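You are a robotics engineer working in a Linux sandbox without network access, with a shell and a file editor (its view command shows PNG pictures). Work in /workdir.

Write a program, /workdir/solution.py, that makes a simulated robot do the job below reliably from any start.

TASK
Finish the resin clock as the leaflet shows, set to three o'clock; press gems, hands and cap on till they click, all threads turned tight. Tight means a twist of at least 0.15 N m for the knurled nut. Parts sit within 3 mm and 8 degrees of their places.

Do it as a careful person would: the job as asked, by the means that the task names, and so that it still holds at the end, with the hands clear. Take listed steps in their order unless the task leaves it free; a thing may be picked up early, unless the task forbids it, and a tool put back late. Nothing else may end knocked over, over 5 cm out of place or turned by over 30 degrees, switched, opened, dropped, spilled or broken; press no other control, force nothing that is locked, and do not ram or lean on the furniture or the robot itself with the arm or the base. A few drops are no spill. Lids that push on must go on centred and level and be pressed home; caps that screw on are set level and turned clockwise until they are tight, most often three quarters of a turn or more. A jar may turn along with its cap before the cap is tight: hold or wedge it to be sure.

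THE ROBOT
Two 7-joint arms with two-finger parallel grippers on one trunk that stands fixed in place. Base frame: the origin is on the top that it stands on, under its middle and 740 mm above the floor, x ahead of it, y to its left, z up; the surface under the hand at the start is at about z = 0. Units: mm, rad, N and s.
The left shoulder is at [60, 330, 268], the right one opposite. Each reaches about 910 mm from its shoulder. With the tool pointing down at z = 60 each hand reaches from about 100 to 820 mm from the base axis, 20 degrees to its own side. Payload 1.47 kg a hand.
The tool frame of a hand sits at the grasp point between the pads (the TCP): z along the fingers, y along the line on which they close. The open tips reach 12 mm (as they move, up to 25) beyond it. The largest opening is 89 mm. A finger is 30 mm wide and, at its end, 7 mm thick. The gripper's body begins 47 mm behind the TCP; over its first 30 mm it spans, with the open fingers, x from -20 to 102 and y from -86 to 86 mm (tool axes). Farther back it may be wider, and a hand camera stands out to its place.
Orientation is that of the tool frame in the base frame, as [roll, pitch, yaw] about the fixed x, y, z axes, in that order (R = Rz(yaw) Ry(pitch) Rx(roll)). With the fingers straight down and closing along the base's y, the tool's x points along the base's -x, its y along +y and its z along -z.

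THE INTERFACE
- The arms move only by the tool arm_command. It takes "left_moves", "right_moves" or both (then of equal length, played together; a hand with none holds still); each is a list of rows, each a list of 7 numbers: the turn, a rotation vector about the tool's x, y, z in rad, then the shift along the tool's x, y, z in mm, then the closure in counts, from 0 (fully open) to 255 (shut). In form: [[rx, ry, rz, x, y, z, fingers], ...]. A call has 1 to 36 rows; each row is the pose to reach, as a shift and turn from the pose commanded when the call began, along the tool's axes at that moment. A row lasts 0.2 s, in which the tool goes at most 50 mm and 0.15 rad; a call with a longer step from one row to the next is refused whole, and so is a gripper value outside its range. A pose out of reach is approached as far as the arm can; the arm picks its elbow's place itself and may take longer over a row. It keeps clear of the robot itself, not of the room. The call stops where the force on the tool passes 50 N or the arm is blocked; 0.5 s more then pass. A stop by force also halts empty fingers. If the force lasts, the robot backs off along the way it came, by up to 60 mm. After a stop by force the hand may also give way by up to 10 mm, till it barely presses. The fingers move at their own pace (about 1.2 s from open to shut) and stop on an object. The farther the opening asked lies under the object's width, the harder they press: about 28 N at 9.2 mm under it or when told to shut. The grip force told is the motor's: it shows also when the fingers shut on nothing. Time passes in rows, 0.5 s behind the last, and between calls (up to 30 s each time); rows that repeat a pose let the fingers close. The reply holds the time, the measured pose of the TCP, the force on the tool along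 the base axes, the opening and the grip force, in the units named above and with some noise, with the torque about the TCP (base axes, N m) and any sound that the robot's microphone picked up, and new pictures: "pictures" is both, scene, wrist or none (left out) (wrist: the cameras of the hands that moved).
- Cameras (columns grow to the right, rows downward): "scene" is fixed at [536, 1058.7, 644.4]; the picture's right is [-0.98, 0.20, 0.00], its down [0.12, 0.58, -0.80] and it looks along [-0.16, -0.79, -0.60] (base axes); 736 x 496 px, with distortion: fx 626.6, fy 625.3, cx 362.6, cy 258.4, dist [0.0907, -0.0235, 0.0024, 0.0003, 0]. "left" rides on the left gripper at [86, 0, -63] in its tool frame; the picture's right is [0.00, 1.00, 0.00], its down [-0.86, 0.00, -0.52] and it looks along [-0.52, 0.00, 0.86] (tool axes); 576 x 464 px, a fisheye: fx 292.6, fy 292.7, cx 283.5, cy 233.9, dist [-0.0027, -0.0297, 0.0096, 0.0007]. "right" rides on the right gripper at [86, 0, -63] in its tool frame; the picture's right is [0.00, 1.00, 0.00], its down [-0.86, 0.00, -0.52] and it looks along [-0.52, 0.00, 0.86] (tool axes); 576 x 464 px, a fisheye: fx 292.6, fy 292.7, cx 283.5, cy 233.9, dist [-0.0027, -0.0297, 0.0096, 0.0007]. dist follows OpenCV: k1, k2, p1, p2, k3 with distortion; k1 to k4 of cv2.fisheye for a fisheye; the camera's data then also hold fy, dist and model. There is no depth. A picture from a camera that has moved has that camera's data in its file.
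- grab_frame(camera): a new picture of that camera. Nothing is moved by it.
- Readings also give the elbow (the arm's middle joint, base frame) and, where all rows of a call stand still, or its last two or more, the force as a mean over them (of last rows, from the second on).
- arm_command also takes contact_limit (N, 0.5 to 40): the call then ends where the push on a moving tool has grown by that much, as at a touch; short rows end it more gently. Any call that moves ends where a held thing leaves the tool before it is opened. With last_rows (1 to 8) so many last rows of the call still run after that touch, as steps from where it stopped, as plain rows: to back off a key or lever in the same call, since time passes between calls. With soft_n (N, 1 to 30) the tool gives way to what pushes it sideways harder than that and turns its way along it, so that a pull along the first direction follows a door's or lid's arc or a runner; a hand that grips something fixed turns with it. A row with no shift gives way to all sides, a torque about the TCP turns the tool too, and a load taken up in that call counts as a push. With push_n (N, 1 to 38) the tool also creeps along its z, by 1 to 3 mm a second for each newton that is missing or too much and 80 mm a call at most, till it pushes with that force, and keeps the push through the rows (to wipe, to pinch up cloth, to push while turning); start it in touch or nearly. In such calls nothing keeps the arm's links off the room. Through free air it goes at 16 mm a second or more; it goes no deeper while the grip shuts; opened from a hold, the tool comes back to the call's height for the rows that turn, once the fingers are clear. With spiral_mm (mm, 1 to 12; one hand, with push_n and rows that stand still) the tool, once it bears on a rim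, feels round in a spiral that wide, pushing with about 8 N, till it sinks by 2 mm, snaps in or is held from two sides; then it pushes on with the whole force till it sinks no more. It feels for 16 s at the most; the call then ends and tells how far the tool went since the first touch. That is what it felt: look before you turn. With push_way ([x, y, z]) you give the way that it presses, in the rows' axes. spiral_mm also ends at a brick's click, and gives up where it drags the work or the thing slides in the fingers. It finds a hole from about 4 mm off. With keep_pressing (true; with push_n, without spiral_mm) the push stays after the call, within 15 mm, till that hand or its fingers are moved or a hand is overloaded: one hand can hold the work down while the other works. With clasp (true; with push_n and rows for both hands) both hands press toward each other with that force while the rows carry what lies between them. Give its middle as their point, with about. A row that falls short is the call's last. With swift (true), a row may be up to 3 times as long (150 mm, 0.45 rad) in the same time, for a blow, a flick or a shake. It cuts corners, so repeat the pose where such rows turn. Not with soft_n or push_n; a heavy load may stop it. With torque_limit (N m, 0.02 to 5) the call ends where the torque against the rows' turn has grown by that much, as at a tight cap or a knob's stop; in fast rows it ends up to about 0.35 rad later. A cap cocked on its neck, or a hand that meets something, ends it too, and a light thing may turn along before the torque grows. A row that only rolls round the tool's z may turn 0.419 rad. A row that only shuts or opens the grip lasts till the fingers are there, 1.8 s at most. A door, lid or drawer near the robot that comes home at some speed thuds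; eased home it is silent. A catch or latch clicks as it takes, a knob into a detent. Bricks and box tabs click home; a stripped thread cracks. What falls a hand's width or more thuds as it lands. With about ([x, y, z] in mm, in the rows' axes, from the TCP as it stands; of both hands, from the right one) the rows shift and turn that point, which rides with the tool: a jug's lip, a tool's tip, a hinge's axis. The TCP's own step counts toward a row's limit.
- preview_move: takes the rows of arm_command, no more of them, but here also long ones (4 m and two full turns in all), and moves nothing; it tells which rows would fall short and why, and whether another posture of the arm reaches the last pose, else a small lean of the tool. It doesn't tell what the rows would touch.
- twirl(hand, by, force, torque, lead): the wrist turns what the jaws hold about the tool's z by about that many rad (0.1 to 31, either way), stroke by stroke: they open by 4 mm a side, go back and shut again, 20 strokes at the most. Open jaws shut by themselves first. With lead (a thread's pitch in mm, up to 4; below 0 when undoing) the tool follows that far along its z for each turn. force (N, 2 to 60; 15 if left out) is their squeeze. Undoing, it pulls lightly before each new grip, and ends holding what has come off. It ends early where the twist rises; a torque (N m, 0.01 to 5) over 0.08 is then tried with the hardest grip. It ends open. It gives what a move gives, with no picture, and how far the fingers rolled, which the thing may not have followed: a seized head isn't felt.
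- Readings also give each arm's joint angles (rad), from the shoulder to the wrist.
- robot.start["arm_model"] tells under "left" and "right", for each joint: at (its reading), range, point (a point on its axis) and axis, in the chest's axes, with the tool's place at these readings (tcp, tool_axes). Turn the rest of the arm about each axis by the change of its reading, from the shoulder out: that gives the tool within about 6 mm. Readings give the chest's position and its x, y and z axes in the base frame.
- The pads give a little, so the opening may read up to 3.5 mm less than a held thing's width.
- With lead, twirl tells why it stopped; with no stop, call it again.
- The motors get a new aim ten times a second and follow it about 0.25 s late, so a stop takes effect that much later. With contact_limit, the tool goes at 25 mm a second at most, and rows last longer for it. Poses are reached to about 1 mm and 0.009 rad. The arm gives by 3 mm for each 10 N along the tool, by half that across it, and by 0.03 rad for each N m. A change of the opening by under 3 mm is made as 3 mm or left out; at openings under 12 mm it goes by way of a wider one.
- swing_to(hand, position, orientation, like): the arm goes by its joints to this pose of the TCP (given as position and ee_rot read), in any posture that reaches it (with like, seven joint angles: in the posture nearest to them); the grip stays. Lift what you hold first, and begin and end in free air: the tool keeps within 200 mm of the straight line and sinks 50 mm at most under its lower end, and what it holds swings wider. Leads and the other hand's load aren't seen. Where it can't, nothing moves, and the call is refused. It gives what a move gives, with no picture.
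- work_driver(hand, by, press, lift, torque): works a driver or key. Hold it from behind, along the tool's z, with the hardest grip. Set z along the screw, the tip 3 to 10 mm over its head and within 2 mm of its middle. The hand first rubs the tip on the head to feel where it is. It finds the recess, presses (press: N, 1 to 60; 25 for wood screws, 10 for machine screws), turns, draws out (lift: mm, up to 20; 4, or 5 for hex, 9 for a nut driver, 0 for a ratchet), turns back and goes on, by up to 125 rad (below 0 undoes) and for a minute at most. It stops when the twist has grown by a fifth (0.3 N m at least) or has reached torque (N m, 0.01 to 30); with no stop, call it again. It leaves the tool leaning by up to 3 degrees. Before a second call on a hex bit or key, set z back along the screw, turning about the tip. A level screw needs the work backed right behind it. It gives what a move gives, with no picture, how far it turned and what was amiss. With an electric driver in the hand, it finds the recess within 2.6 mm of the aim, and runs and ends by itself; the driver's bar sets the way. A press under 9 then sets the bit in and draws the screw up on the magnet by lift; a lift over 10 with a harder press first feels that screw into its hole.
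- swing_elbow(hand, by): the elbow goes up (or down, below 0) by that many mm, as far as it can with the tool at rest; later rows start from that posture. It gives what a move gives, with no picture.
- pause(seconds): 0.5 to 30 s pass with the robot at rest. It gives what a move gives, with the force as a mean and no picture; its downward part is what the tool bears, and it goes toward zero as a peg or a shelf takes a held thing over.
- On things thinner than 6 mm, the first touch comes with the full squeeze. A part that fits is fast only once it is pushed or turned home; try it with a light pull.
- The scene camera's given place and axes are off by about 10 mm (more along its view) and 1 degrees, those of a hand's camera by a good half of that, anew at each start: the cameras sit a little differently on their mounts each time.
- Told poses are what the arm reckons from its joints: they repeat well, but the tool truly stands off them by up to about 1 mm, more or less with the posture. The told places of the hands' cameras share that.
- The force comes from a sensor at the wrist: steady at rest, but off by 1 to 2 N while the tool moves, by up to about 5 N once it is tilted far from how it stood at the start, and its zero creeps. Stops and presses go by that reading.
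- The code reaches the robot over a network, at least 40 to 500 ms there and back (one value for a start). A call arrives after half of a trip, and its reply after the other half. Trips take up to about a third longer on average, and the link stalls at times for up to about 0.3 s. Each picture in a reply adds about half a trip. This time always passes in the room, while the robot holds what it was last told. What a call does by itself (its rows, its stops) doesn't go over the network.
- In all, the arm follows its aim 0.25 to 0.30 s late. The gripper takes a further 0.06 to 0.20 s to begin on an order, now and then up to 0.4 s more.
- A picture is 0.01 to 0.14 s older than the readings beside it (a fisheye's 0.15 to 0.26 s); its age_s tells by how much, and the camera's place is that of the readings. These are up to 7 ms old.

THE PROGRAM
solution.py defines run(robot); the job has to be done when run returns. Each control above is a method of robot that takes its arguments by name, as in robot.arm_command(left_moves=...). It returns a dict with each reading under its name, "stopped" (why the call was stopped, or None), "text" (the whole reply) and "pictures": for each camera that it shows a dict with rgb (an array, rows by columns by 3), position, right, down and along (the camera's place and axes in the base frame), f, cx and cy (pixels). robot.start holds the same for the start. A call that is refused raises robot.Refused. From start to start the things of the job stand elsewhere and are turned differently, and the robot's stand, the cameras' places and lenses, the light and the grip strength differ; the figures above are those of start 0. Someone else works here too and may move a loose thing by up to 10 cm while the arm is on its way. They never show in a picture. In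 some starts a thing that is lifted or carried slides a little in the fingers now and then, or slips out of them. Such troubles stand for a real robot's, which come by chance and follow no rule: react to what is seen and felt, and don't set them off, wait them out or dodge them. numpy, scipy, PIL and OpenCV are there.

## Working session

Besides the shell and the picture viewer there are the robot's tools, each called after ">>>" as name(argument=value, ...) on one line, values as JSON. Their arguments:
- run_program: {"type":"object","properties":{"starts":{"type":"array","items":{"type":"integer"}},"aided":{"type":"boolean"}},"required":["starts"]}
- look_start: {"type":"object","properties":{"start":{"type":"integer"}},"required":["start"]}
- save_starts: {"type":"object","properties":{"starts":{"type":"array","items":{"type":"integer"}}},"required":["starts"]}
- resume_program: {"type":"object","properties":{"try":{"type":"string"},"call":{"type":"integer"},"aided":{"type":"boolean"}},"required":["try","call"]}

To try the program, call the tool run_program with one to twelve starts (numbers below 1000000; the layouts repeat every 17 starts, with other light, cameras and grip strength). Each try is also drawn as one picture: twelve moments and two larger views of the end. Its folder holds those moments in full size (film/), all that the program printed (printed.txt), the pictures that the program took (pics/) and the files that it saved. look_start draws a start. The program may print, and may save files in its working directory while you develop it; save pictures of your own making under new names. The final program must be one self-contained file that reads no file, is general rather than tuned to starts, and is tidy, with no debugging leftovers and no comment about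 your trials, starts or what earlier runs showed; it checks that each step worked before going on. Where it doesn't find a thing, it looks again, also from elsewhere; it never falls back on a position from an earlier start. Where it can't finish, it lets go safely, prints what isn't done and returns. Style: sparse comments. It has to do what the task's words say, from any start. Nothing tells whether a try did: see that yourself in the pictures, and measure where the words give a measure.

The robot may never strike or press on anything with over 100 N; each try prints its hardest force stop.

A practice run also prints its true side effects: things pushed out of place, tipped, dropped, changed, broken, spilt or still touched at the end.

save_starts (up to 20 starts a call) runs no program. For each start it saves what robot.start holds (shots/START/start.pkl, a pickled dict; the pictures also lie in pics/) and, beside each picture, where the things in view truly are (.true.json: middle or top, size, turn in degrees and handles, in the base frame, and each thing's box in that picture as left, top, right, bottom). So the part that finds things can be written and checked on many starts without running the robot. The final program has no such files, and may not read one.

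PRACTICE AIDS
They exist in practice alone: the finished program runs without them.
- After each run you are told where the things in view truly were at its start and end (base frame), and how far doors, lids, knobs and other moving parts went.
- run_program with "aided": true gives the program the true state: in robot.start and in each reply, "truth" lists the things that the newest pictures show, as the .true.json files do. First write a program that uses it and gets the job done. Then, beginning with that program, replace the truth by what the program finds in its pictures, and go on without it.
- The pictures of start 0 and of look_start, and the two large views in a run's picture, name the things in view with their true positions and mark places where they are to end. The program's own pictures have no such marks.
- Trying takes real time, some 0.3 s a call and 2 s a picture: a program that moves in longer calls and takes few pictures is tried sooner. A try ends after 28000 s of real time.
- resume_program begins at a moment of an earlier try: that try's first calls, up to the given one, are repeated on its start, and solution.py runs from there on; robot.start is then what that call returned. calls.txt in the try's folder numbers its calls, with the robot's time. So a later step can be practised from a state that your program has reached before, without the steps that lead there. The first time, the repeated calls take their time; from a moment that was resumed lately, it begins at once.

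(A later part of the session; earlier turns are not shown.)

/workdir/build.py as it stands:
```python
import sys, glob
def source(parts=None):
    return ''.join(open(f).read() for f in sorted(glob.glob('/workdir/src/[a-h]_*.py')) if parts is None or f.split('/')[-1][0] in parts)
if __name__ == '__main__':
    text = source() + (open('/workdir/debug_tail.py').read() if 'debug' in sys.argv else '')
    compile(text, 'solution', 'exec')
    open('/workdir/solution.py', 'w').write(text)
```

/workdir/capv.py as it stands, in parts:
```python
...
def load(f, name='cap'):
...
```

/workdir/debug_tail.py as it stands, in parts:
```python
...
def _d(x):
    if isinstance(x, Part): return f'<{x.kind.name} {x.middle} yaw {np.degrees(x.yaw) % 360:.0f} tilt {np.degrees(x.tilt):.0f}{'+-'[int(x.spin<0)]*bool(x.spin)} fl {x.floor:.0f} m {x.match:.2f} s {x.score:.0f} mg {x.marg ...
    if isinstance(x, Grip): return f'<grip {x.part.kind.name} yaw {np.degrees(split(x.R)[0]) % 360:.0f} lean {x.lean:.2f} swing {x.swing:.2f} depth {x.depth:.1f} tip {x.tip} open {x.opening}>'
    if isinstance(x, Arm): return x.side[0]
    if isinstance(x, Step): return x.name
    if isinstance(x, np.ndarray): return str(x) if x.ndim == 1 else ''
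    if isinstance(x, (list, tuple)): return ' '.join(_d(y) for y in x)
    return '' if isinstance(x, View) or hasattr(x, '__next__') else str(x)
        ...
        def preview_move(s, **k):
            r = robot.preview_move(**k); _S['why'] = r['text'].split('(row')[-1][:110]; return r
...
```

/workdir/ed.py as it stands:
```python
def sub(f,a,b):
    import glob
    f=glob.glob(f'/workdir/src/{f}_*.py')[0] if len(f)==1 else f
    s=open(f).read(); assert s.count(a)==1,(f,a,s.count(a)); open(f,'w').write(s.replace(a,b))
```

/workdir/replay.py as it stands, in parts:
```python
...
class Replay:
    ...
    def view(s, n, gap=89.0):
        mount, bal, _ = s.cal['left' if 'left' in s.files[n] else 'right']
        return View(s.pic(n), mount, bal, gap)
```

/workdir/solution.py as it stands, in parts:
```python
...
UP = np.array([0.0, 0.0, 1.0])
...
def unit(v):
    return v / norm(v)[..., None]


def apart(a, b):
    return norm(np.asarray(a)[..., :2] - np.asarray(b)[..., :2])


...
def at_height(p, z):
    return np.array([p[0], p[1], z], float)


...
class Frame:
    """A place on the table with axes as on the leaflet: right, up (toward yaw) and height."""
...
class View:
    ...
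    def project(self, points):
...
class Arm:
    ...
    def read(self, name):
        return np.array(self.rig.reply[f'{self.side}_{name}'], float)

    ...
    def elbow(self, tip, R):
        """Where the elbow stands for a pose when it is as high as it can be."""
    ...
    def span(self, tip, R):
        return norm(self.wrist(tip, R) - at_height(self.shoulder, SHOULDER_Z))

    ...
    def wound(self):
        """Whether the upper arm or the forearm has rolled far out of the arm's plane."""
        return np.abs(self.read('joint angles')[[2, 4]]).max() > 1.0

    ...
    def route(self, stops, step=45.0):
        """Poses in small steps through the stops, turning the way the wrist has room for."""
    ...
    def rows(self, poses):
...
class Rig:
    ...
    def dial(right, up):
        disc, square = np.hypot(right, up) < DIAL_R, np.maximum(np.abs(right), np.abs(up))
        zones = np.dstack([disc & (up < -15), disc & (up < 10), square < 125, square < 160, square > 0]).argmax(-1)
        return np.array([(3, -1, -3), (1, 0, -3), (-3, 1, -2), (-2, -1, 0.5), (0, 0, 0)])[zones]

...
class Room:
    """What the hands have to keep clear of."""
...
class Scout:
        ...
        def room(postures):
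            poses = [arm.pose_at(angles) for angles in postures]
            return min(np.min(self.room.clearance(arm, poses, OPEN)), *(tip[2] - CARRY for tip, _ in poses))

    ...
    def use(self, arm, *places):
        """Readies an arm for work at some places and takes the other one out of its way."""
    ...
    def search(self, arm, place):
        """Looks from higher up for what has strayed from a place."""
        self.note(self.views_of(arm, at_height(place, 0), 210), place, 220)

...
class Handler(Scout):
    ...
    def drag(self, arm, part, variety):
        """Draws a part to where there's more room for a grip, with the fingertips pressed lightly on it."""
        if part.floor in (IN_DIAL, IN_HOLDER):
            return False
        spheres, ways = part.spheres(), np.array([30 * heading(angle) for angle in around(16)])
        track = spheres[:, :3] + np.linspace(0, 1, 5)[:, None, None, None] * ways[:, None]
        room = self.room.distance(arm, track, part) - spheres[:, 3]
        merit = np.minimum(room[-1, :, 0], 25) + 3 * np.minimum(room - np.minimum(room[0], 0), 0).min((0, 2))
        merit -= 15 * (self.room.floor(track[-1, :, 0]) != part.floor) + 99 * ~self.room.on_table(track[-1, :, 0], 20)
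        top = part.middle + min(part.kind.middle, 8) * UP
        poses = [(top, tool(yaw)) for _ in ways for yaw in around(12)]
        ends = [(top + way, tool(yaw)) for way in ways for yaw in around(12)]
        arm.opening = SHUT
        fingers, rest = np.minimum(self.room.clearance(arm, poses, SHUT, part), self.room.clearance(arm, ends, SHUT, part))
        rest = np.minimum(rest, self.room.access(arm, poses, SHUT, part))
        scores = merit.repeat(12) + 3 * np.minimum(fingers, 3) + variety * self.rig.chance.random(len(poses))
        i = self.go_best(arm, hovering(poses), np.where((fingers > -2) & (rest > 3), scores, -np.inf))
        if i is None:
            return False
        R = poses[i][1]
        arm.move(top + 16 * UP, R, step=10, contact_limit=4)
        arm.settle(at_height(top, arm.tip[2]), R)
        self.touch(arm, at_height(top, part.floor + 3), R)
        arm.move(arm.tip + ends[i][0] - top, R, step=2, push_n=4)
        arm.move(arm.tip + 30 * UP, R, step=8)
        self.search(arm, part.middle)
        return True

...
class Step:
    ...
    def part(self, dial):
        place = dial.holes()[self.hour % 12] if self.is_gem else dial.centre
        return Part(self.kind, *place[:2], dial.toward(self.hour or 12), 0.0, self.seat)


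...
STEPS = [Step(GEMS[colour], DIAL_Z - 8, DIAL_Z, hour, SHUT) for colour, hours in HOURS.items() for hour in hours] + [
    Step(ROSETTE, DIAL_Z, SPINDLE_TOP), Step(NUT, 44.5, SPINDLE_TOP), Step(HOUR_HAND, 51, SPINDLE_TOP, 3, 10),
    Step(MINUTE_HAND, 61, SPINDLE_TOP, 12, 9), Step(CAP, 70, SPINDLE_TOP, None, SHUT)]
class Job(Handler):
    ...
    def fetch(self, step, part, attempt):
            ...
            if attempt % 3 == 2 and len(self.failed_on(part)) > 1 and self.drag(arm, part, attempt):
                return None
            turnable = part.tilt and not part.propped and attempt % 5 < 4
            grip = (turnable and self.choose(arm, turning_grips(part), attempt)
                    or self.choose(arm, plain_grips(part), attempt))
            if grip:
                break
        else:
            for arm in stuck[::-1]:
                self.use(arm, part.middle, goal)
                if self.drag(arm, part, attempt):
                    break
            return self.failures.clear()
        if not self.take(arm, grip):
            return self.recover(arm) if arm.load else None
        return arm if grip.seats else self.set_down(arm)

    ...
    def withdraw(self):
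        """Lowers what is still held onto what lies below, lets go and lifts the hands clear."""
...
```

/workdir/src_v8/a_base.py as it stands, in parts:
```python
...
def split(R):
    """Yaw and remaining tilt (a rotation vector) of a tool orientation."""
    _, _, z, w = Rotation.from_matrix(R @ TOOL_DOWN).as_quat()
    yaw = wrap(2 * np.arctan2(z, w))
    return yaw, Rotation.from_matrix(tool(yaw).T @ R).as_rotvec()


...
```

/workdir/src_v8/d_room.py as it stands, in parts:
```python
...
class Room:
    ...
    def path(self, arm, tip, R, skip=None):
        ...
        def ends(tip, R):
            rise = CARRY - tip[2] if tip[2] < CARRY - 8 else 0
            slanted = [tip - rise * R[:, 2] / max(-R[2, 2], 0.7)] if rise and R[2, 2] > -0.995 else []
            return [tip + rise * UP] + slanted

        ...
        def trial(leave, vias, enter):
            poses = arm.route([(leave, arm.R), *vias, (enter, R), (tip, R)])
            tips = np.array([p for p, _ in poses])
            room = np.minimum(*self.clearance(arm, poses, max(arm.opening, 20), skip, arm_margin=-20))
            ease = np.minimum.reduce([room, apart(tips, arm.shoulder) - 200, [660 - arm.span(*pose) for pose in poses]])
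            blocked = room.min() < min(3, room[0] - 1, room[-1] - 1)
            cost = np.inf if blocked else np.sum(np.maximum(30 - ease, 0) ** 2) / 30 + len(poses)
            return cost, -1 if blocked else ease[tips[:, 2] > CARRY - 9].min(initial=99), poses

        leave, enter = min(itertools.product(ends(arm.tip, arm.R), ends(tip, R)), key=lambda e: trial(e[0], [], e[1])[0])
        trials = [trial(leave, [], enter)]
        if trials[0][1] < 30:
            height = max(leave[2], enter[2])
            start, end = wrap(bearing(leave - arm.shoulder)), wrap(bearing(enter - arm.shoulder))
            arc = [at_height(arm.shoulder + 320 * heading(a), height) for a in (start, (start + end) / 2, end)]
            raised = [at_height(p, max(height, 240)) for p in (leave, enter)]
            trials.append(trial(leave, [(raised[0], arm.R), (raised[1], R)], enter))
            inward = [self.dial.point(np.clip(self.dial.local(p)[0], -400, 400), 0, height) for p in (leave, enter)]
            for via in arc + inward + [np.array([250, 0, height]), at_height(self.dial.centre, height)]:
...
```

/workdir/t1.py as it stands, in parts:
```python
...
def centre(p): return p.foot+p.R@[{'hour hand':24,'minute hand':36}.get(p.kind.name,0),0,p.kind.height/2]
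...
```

```bash
cd /workdir; awk '$2>1690' runs/066_start1211/calls.txt | awk '{k=$4; if(k==p){n++} else {if(p) printf "%s@%s %s x%d; ", c, t, substr(p,1,7), n; p=k; n=1; c=$1; t=$2}} END{printf "%s@%s %s x%d\n", c,t,p,n}' | fold -w 200 | head -40; python3 - <<'E'
import json,glob,cv2,numpy as np
d='/workdir/runs/066_start1211/pics/'
fs=sorted(glob.glob(d+'*.png'),key=lambda f:int(f.split('/')[-1].split('_')[0]))[-24:]
ims=[]
for f in fs:
    j=json.load(open(f[:-4]+'.json')); print(f.split('/')[-1],j['position'],np.round(j['along'],2))
    im=cv2.resize(cv2.imread(f),(288,232)); cv2.putText(im,f.split('/')[-1][:-4],(4,16),0,.5,(0,255,255),1); ims.append(im)
cv2.imwrite('/workdir/v/m.png',np.vstack([np.hstack(ims[i:i+6]) for i in range(0,24,6)]))
E
```

```text
908@1691.6 arm_com x3; 911@1694.7 preview x1; 912@1698.0 arm_com x8; 920@1711.5 preview x1; 921@1712.7 arm_com x2; 923@1713.8 preview x1; 924@1717.2 arm_com x8; 932@1729.3 preview x1; 933@1730.7 arm_c
om x2; 935@1731.9 preview x1; 936@1735.2 arm_com x2; 938@1736.2 preview x1; 939@1739.2 arm_com x3; 942@1771.2 preview x1; 943@1774.4 arm_com x1; 944@1774.5 preview x1; 945@1779.1 arm_com x3; 948@1782.
5 preview x1; 949@1785.5 arm_com x3; 952@1802.3 preview x1; 953@1805.4 arm_com x8; 961@1823.7 preview x38; 999@1830.9 swing_e x1; 1000@1831.1 preview x1; 1001@1833.1 arm_com x1; 1002@1833.3 preview x3
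8; 1040@1840.7 swing_e x1; 1041@1840.8 preview x1; 1042@1842.1 arm_com x1; 1043@1842.3 preview x38; 1081@1849.8 swing_e x1; 1082@1850.0 preview x1; 1083@1851.2 arm_com x1; 1084@1851.5 preview x38; 112
2@1858.7 swing_e x1; 1123@1858.9 preview x1; 1124@1860.1 arm_com x1; 1125@1860.3 preview x38; 1163@1867.6 swing_e x1; 1164@1867.8 preview x1; 1165@1869.1 arm_com x1; 1166@1869.3 preview x36; 1202@1876
.4 swing_e x1; 1203@1876.5 preview x1; 1204@1878.2 arm_com x2; 1206@1879.2 preview x1; 1207@1882.2 arm_com x3; 1210@1884.9 preview x8; 1218@1887.7 swing_e x1; 1219@1887.8 preview x1; 1220@1890.6 arm_c
om x2; 1222@1891.6 preview x1; 1223@1894.6 arm_com x3; 1226@1898.7 preview x8; 1234@1901.5 swing_e x1; 1235@1901.6 preview x10; 1245@1905.9 arm_com x3; 1248@1908.9 preview x1; 1249@1911.1 arm_com x2; 
1251@1912.2 preview x8; 1259@1914.8 swing_e x1; 1260@1915.2 preview x8; 1268@1917.8 swing_e x1; 1269@1918.1 preview x1; 1270@1921.2 arm_com x1; 1271@1922.9 swing_e x1; 1272@1925.9 arm_com x1; 1273@192
7.3 swing_e x1; 1274@1929.4 arm_com x2; 1276@1930.5 preview x2; 1278@1933.1 arm_com x2; 1280@1964.0 preview x9; 1289@1966.9 swing_e x1; 1290@1967.2 preview x1; 1291@1970.4 arm_com x3; 1294@1977.4 swin
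g_e x1; 1295@1977.6 preview x38; 1333@1985.5 swing_e x1; 1334@1985.7 preview x1; 1335@1987.0 arm_com x1; 1336@1987.9 swing_e x1; 1337@1988.1 preview x38; 1375@1995.9 swing_e x1; 1376@1996.1 preview x1
; 1377@1998.1 arm_com x1; 1378@1999.0 swing_e x1; 1379@1999.2 preview x38; 1417@2006.8 swing_e x1; 1418@2007.0 preview x1; 1419@2008.3 arm_com x1; 1420@2009.2 swing_e x1; 1421@2009.4 preview x29; 1450
@2017.5 arm_com x1; 1451@2018.7 swing_e x1; 1452@2021.2 arm_com x1; 1453@2022.6 swing_e x1; 1454@2022.9 preview x107; 1561@2044.2 swing_e x1; 1562@2044.4 preview x1; 1563@2047.7 arm_com x1; 1564@2049.
1 swing_e x1; 1565@2050.3 arm_com x2; 1567@2051.4 preview x1; 1568@2054.4 arm_com x3; 1571@2058.5 preview x11; 1582@2061.5 swing_e x1; 1583@2061.6 preview x1; 1584@2063.8 arm_com x2; 1586@2064.8 previ
ew x1; 1587@2067.9 arm_com x4; 1591@2073.4 preview x11; 1602@2076.3 swing_e x1; 1603@2076.4 preview x1; 1604@2078.2 arm_com x2; 1606@2079.2 preview x1; 1607@2082.3 arm_com x3; 1610@2084.8 preview x11;
 1621@2087.7 swing_e x1; 1622@2087.8 preview x1; 1623@2089.7 arm_com x2; 1625@2090.7 preview x1; 1626@2093.7 arm_com x3; 1629@2097.8 preview x11; 1640@2100.7 swing_e x1; 1641@2101.0 preview x15; 1656@
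2104.8 swing_e x1; 1657@2105.2 preview x11; 1668@2108.0 swing_e x1; 1669@2108.6 preview x1; 1670@2111.7 arm_com x2; 1672@2115.9 swing_e x1; 1673@2118.7 arm_com x2; 1675@2119.9 preview x4; 1679@2122.1 
arm_com x2; 1681@2153.2 preview x10; 1691@2155.7 swing_e x1; 1692@2158.8 arm_com x2; 1694@2161.0 preview x1; 1695@2164.1 arm_com x2; 1697@2165.5 preview x38; 1735@2172.5 swing_e x1; 1736@2172.6 previe
w x1; 1737@2173.9 arm_com x1; 1738@2174.0 preview x38; 1776@2180.8 swing_e x1; 1777@2181.0 preview x1; 1778@2182.2 arm_com x1; 1779@2182.4 preview x38; 1817@2189.1 swing_e x1; 1818@2189.2 preview x1; 
1819@2190.5 arm_com x1; 1820@2190.6 preview x38; 1858@2197.4 swing_e x1; 1859@2197.6 preview x1; 1860@2198.8 arm_com x1; 1861@2199.0 preview x38; 1899@2205.8 swing_e x1; 1900@2205.9 preview x1; 1901@2
207.2 arm_com x1; 1902@2207.3 preview x38; 1940@2214.1 swing_e x1; 1941@2214.2 preview x1; 1942@2215.5 arm_com x1; 1943@2215.6 preview x38; 1981@2222.7 swing_e x1; 1982@2222.8 preview x1; 1983@2224.1 
arm_com x1; 1984@2224.2 preview x28; 2012@2229.6 arm_command x1
989_right.png [436.0, -208.0, 213.4] [-0.37  0.36 -0.86]
1001_right.png [454.9, -115.8, 214.1] [-0.47 -0.19 -0.86]
1004_right.png [667.3, -185.3, 114.6] [-0.75  0.   -0.66]
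1008_right.png [590.3, -299.9, 115.4] [-0.29  0.69 -0.66]
1015_left.png [579.0, -201.9, 166.4] [-0.22  0.1  -0.97]
1019_left.png [590.2, -69.4, 116.6] [-0.28 -0.69 -0.67]
1274_right.png [587.6, -513.3, 318.4] [-0.48  0.19 -0.86]
1278_right.png [441.9, -643.6, 279.3] [ 0.28  0.69 -0.67]
1290_right.png [660.4, -376.9, 316.9] [ 0.2   0.48 -0.86]
1294_right.png [754.2, -236.2, 319.4] [-0.36 -0.36 -0.86]
1316_right.png [379.9, -335.5, 317.1] [-0.01 -0.   -1.  ]
1319_right.png [251.7, -210.0, 317.3] [ 0.37 -0.37 -0.85]
1344_right.png [160.7, -130.7, 278.6] [-0.53  0.53 -0.66]
1348_right.png [211.7, -6.3, 279.1] [-0.75  0.   -0.67]
1636_right.png [221.5, -583.7, 317.7] [ 0.37  0.37 -0.85]
1640_right.png [362.3, -489.3, 318.1] [-0.48 -0.2  -0.85]
1655_right.png [588.3, -446.7, 318.7] [-0.48 -0.2  -0.86]
1661_right.png [429.0, -513.9, 318.2] [ 0.48  0.2  -0.85]
1676_right.png [530.8, -580.3, 278.3] [ 0.69  0.28 -0.67]
1680_right.png [693.9, -500.3, 329.0] [ 0.    0.24 -0.97]
1695_right.png [693.3, -382.8, 318.0] [ 0.    0.51 -0.86]
1699_right.png [725.9, -217.3, 318.8] [-0.2  -0.48 -0.86]
1745_right.png [30.1, 150.3, 316.6] [-0.    0.01 -1.  ]
1751_right.png [29.9, 148.5, 316.3] [-0.    0.01 -1.  ]
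```

View /workdir/v/m.png

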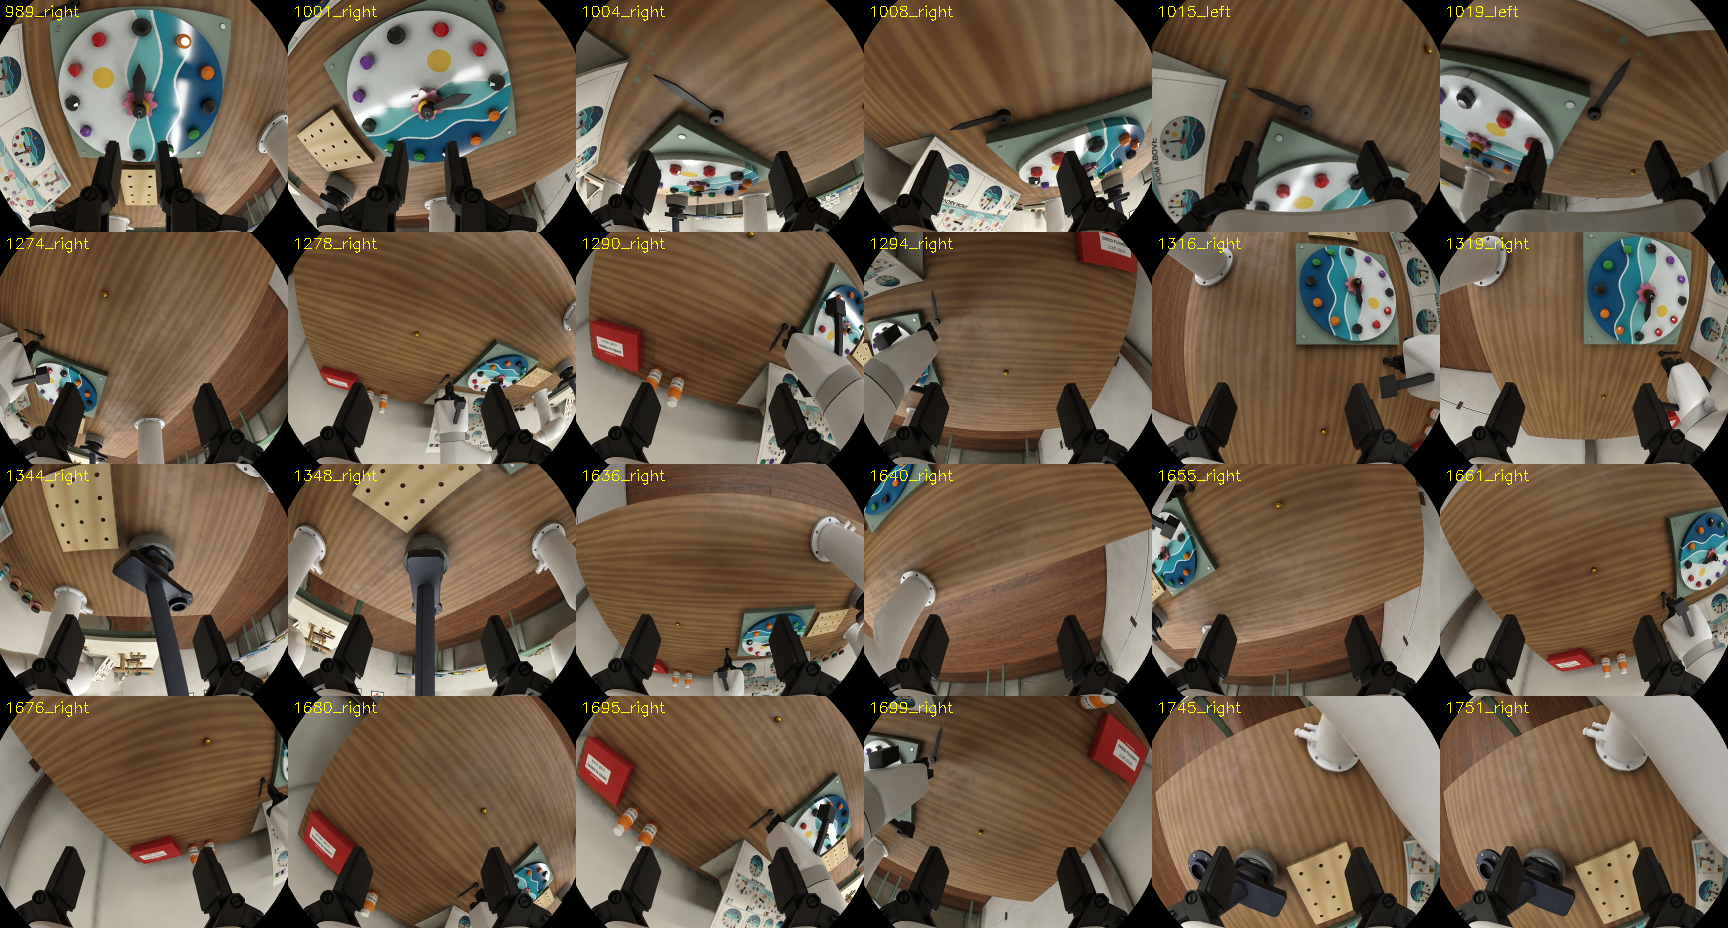

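```bash
cd /workdir; python3 - <<'E'
from replay import *
r=Replay(66,1211)
print(r.cal, r.main, r.room.holder.centre, r.room.holder.yaw, r.room.leaflet.centre, r.room.leaflet.yaw)
open('state1211.py','w').write(f"""
def _job(robot):
    job = Job(Rig(robot)); cal = { {k:(v[0].tolist(),v[1].tolist(),[float(x) for x in v[2]]) for k,v in r.cal.items()} }
    job.rig.arms.reverse(); job.arms = list(job.rig.arms)
    for arm in job.arms:
        m, b, d = cal[arm.side]; arm.mount, arm.balance, job.dials[arm] = np.array(m), np.array(b), Frame(*d)
    job.room = Room(job.rig.arms, job.dials[job.arms[0]])
    job.room.holder = Frame(*{[float(x) for x in (*r.room.holder.centre[:2], r.room.holder.yaw)]}); job.room.leaflet = Frame(*{[float(x) for x in (*r.room.leaflet.centre[:2], r.room.leaflet.yaw)]})
    job.room.mounted = [s.part(job.room.dial) for s in STEPS[:15]]
    return job
""")
E
cat > exp_stuck.py <<'E'

def _run(robot):
    job = _job(robot); arm = job.arms[1]
    print(arm.side, arm.tip, np.degrees(split(arm.R)[0]), split(arm.R)[1], arm.read('joint angles'), arm.read('elbow'), arm.elbow(arm.tip, arm.R), 'span', arm.span(arm.tip, arm.R))
    inward = unit(at_height(arm.shoulder - arm.tip, 0))
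    for up, back in ((10, 0), (40, 0), (70, 0), (70, 25), (70, 50), (70, 100), (0, 50)):
        poses = arm.route([(arm.tip + up * UP + back * inward, arm.R)], 20)
        print(up, back, round(arm.span(*poses[-1])), robot.preview_move(left_moves=arm.rows(poses))['text'][:330].replace('\n', ' '))
    job.use(job.arms[0], np.array([560, -150, 0.]))
    print(arm.tip)
E
python3 build.py debug; cat state1211.py exp_stuck.py >> solution.py
```

```text
{'left': (array([-13.3,   3.7,  -7.3,  -0. ,  -0. ,  -0. ]), array([1.2, 1.1, 1.2]), (np.float64(375.32958589151303), np.float64(-148.04763427968484), np.float64(0.7871593305703322))), 'right': (array([ 4.2, -2.1,  6.7, -0. , -0. ,  0. ]), array([1.1, 1.1, 1.1]), (np.float64(374.99374372048476), np.float64(-147.95655062720985), np.float64(0.7836755457247387)))} right [177.3  20.1   0. ] 0.7836755457247387 [476.5  43.1   0. ] 0.7662222532047954
```

>>> resume_program(try="066_start1211", call=960, aided=true)

```text
start 1211: the program ran to its end; ended at 1663 s after 18 calls; force stops 0; side effects: none; picture: runs/067_start1211/film.png
truly, at the start (base frame, mm): pink rosette middle [557.0, -257.0, 4.0], turned 118.0 degrees; red gem middle [84.0, -31.0, 11.0], turned -152.0 degrees; red gem middle [257.0, 90.0, 11.0], turned -46.0 degrees; black gem middle [453.0, 7.0, 11.0], turned -26.0 degrees; orange gem middle [133.0, 160.0, 11.0], turned 79.0 degrees; orange gem middle [299.0, -10.0, 9.0], turned 45.0 degrees; black gem middle [280.0, 126.0, 11.0], turned 99.0 degrees; green gem middle [138.0, -109.0, 11.0], turned -140.0 degrees; green gem middle [95.0, 203.0, 11.0], turned -127.0 degrees; black gem middle [238.0, -258.0, 11.0], turned -140.0 degrees; purple gem middle [59.0, -78.0, 11.0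], turned -143.0 degrees; purple gem middle [41.0, 134.0, 11.0], turned 32.0 degrees; black gem middle [336.0, 57.0, 11.0], turned 1.0 degrees; knurled nut middle [549.0, -336.0, 5.0], turned 21.0 degrees; hour hand middle [644.0, -261.0, 5.0], turned 134.0 degrees; minute hand middle [569.0, -161.0, 5.0], turned -45.0 degrees
truly, at the end (base frame, mm): pink rosette middle [569.0, -268.0, 4.0], turned 117.0 degrees; red gem middle [468.0, -124.0, 35.0], turned 132.0 degrees; red gem middle [468.0, -173.0, 35.0], turned 149.0 degrees; black gem middle [443.0, -216.0, 35.0], turned 168.0 degrees; orange gem middle [400.0, -240.0, 35.0], turned 79.0 degrees; orange gem middle [351.0, -240.0, 35.0], turned -133.0 degrees; black gem middle [309.0, -215.0, 35.0], turned 112.0 degrees; green gem middle [276.0, -114.0, 41.0], turned 60.0 degrees; green gem middle [284.0, -173.0, 35.0], turned -77.0 degrees; black gem middle [309.0, -81.0, 35.0], turned 126.0 degrees; purple gem middle [351.0, -57.0, 35.0], turned -54.0 degrees; purple gem middle [401.0, -57.0, 35.0], turned -119.0 degrees; black gem middle [443.0, -81.0, 35.0], turned -149.0 degrees; knurled nut middle [549.0, -336.0, 5.0], turned 21.0 degrees; hour hand middle [644.0, -261.0, 5.0], turned 134.0 degrees; minute hand middle [581.0, -173.0, 5.0], turned -45.0 degrees
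left [ 553.3 -201.    35.3] 59.79377501794228 [ 0.  0. -0.] [ 0.8  1.3  0.1  0.5 -0.1  1.4 -1.2] [263.1 114.  296.2] [256.6 118.4 341.3] span 648.3393021622321
10 0 649 left hand would fall short: row 1 (row 1: the arm is stretched; short by 10.0 mm and 0.0 rad; no clear posture reaches the last pose from here; it does with the tool turned by [-0.14, -0.227, 0.0] rad about the base axes)
40 0 652 left hand would fall short: row 1, 2 (row 1: the arm is stretched; short by 20.0 mm and 0.0 rad; no clear posture reaches the last pose from here; it does with the tool turned by [-0.14, -0.227, 0.0] rad about the base axes)
70 0 656 left hand would fall short: row 1, 2, 3, 4 (row 1: the arm is stretched; short by 18.0 mm and 0.0 rad; no clear posture reaches the last pose from here; it does with the tool turned by [-0.14, -0.227, 0.0] rad about the base axes)
70 25 632 every row is in reach
70 50 607 every row is in reach
70 100 558 every row is in reach
0 50 598 every row is in reach
[ 553.3 -201.1   35.3]
events  calls 1 1307s
```

```bash
cd /workdir; cp -r src src_v9; python3 - <<'E'
from ed import sub
sub('d', """        leave, enter = min(itertools.product(ends(arm.tip, arm.R), ends(tip, R)), key=lambda e: trial(e[0], [], e[1])[0])
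""", """        # A stretched arm can only rise by drawing in.
        inward = 0.4 * unit(at_height(arm.shoulder - arm.tip, 0))
        leaves = [p + inward * (p - arm.tip)[2] * (arm.span(p, arm.R) > 640) for p in ends(arm.tip, arm.R)]
        leave, enter = min(itertools.product(leaves, ends(tip, R)), key=lambda e: trial(e[0], [], e[1])[0])
""")
sub('g', "            for arm in stuck[::-1]:\n", "            for arm in sorted(stuck, key=lambda arm: abs(apart(arm.shoulder, part.middle) - 450)):\n")
sub('f', """        scores = merit.repeat(12) + 3 * np.minimum(fingers, 3) + variety * self.rig.chance.random(len(poses))
""", """        scores = merit.repeat(12) + 3 * np.minimum(fingers, 3) + variety * self.rig.chance.random(len(poses))
        scores -= [max(arm.span(*end) - 620, 0) for end in ends]
""")
E
cat > exp_stuck.py <<'E'

def _run(robot):
    job = _job(robot); arm = job.arms[1]
    job.use(job.arms[0], np.array([560, -150, 0.]))
    print('left now', arm.tip)
    job.search(job.arms[0], np.array([560, -150, 0.]))
    print([_d(p) for p in job.room.parts])
    job.withdraw()
E
python3 build.py debug; cat state1211.py exp_stuck.py >> solution.py; grep -n "stretched arm" -B2 -A4 src/d_room.py
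```

```text
196-            return cost, -1 if blocked else ease[tips[:, 2] > CARRY - 9].min(initial=99), poses
197-
198:        # A stretched arm can only rise by drawing in.
199-        inward = 0.4 * unit(at_height(arm.shoulder - arm.tip, 0))
200-        leaves = [p + inward * (p - arm.tip)[2] * (arm.span(p, arm.R) > 640) for p in ends(arm.tip, arm.R)]
201-        leave, enter = min(itertools.product(leaves, ends(tip, R)), key=lambda e: trial(e[0], [], e[1])[0])
202-        trials = [trial(leave, [], enter)]
```

>>> resume_program(try="066_start1211", call=960, aided=true)

```text
start 1211: the program ran to its end; ended at 1676 s after 10 calls; force stops 0; side effects: none; picture: runs/068_start1211/film.png
truly, at the start (base frame, mm): pink rosette middle [557.0, -257.0, 4.0], turned 118.0 degrees; red gem middle [84.0, -31.0, 11.0], turned -152.0 degrees; red gem middle [257.0, 90.0, 11.0], turned -46.0 degrees; black gem middle [453.0, 7.0, 11.0], turned -26.0 degrees; orange gem middle [133.0, 160.0, 11.0], turned 79.0 degrees; orange gem middle [299.0, -10.0, 9.0], turned 45.0 degrees; black gem middle [280.0, 126.0, 11.0], turned 99.0 degrees; green gem middle [138.0, -109.0, 11.0], turned -140.0 degrees; green gem middle [95.0, 203.0, 11.0], turned -127.0 degrees; black gem middle [238.0, -258.0, 11.0], turned -140.0 degrees; purple gem middle [59.0, -78.0, 11.0], turned -143.0 degrees; purple gem middle [41.0, 134.0, 11.0], turned 32.0 degrees; black gem middle [336.0, 57.0, 11.0], turned 1.0 degrees; knurled nut middle [549.0, -336.0, 5.0], turned 21.0 degrees; hour hand middle [644.0, -261.0, 5.0], turned 134.0 degrees; minute hand middle [569.0, -161.0, 5.0], turned -45.0 degrees
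truly, at the end (base frame, mm): pink rosette middle [569.0, -268.0, 4.0], turned 117.0 degrees; red gem middle [468.0, -124.0, 35.0], turned 132.0 degrees; red gem middle [468.0, -173.0, 35.0], turned 149.0 degrees; black gem middle [443.0, -216.0, 35.0], turned 168.0 degrees; orange gem middle [400.0, -240.0, 35.0], turned 79.0 degrees; orange gem middle [351.0, -240.0, 35.0], turned -133.0 degrees; black gem middle [309.0, -215.0, 35.0], turned 112.0 degrees; green gem middle [276.0, -114.0, 41.0], turned 60.0 degrees; green gem middle [284.0, -173.0, 35.0], turned -77.0 degrees; black gem middle [309.0, -81.0, 35.0], turned 126.0 degrees; purple gem middle [351.0, -57.0, 35.0], turned -54.0 degrees; purple gem middle [401.0, -57.0, 35.0], turned -119.0 degrees; black gem middle [443.0, -81.0, 35.0], turned -149.0 degrees; knurled nut middle [549.0, -336.0, 5.0], turned 21.0 degrees; hour hand middle [644.0, -261.0, 5.0], turned 134.0 degrees; minute hand middle [581.0, -173.0, 5.0], turned -45.0 degrees
left now [336.3 280.9 289.9]
['<rosette [ 568.4 -267.3    4. ] yaw 27 tilt 0 fl 0 m 0.86 s 1097 mg inf>', '<minute hand [ 556.  -198.6    4.5] yaw 46 tilt 0 fl 0 m 0.79 s 638 mg 376>', '<hour hand [ 660.7 -278.4    4.5] yaw 135 tilt 0 fl 0 m 0.78 s 558 mg 378>', '<nut [ 549.1 -336.3    4.5] yaw 0 tilt 0 fl 0 m 0.69 s 485 mg 292>', '<minute hand [ 526.3 -119.     4.5] yaw 135 tilt 0 fl 0 m 0.43 s 79 mg 168>']
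events search calls 7 34s
```

View /workdir/runs/066_start1200/film.png

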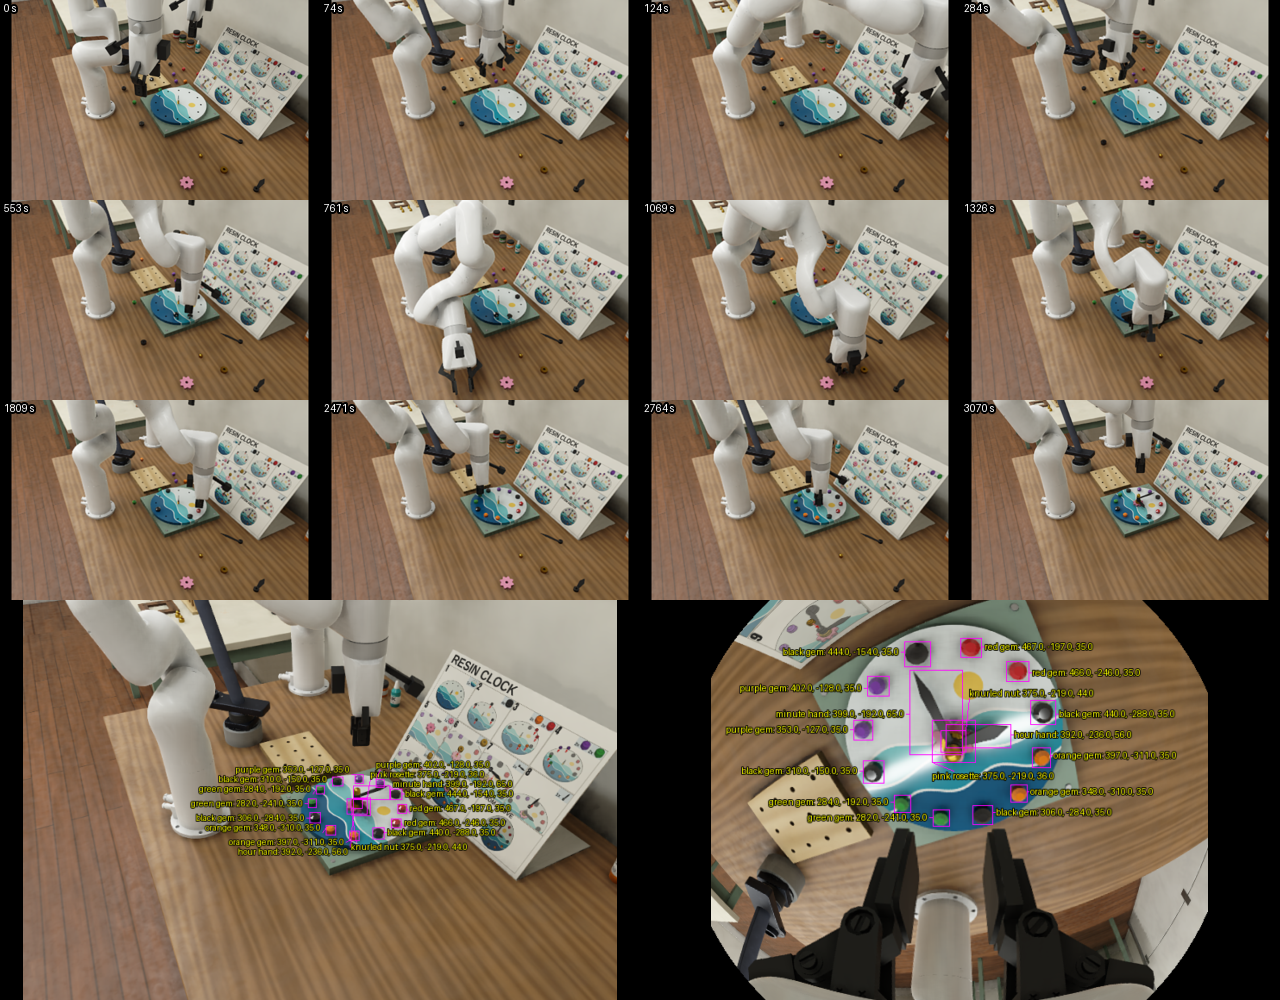

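```bash
cd /workdir; python3 build.py; awk 'length>125' solution.py | wc -l; grep -c "open(\|truth\|_say\|_S\[" solution.py; tail -9 solution.py; cp solution.py solution_v10.py
cat > ends.py <<'E'
import sys,glob,json,cv2,numpy as np
from replay import *
run=int(sys.argv[1]); ims=[]
for d in sorted(glob.glob(f'/workdir/runs/{run:03d}_start*')):
    st=int(d.split('start')[1])
    try:
        r=Replay(run,st); n=max(r.files); v=r.view(n); c=v.project(at_height(r.room.dial.centre,65)).round().astype(int)
        im=cv2.copyMakeBorder(v.rgb[...,::-1],100,100,100,100,0)[c[1]+100-75:c[1]+100+55,c[0]+100-65:c[0]+100+65]
        im=cv2.resize(im,(390,390),interpolation=cv2.INTER_CUBIC)
    except Exception as e: print(st,e); im=np.zeros((390,390,3),np.uint8)
    cv2.putText(im,str(st),(4,20),0,.7,(0,255,255),2); ims.append(im)
ims+=[np.zeros_like(ims[0])]*(-len(ims)%4)
cv2.imwrite('/workdir/v/m.png',np.vstack([np.hstack(ims[i:i+4]) for i in range(0,len(ims),4)]))
E
```

```text
0
0


def run(robot):
    job, todo = Job(Rig(robot)), list(STEPS)
    try:
        job.work(todo)
    except Exception as trouble:
        print(f'Stopped: {trouble}. Not done: {", ".join(step.name for step in todo)}.')
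    job.withdraw()
```

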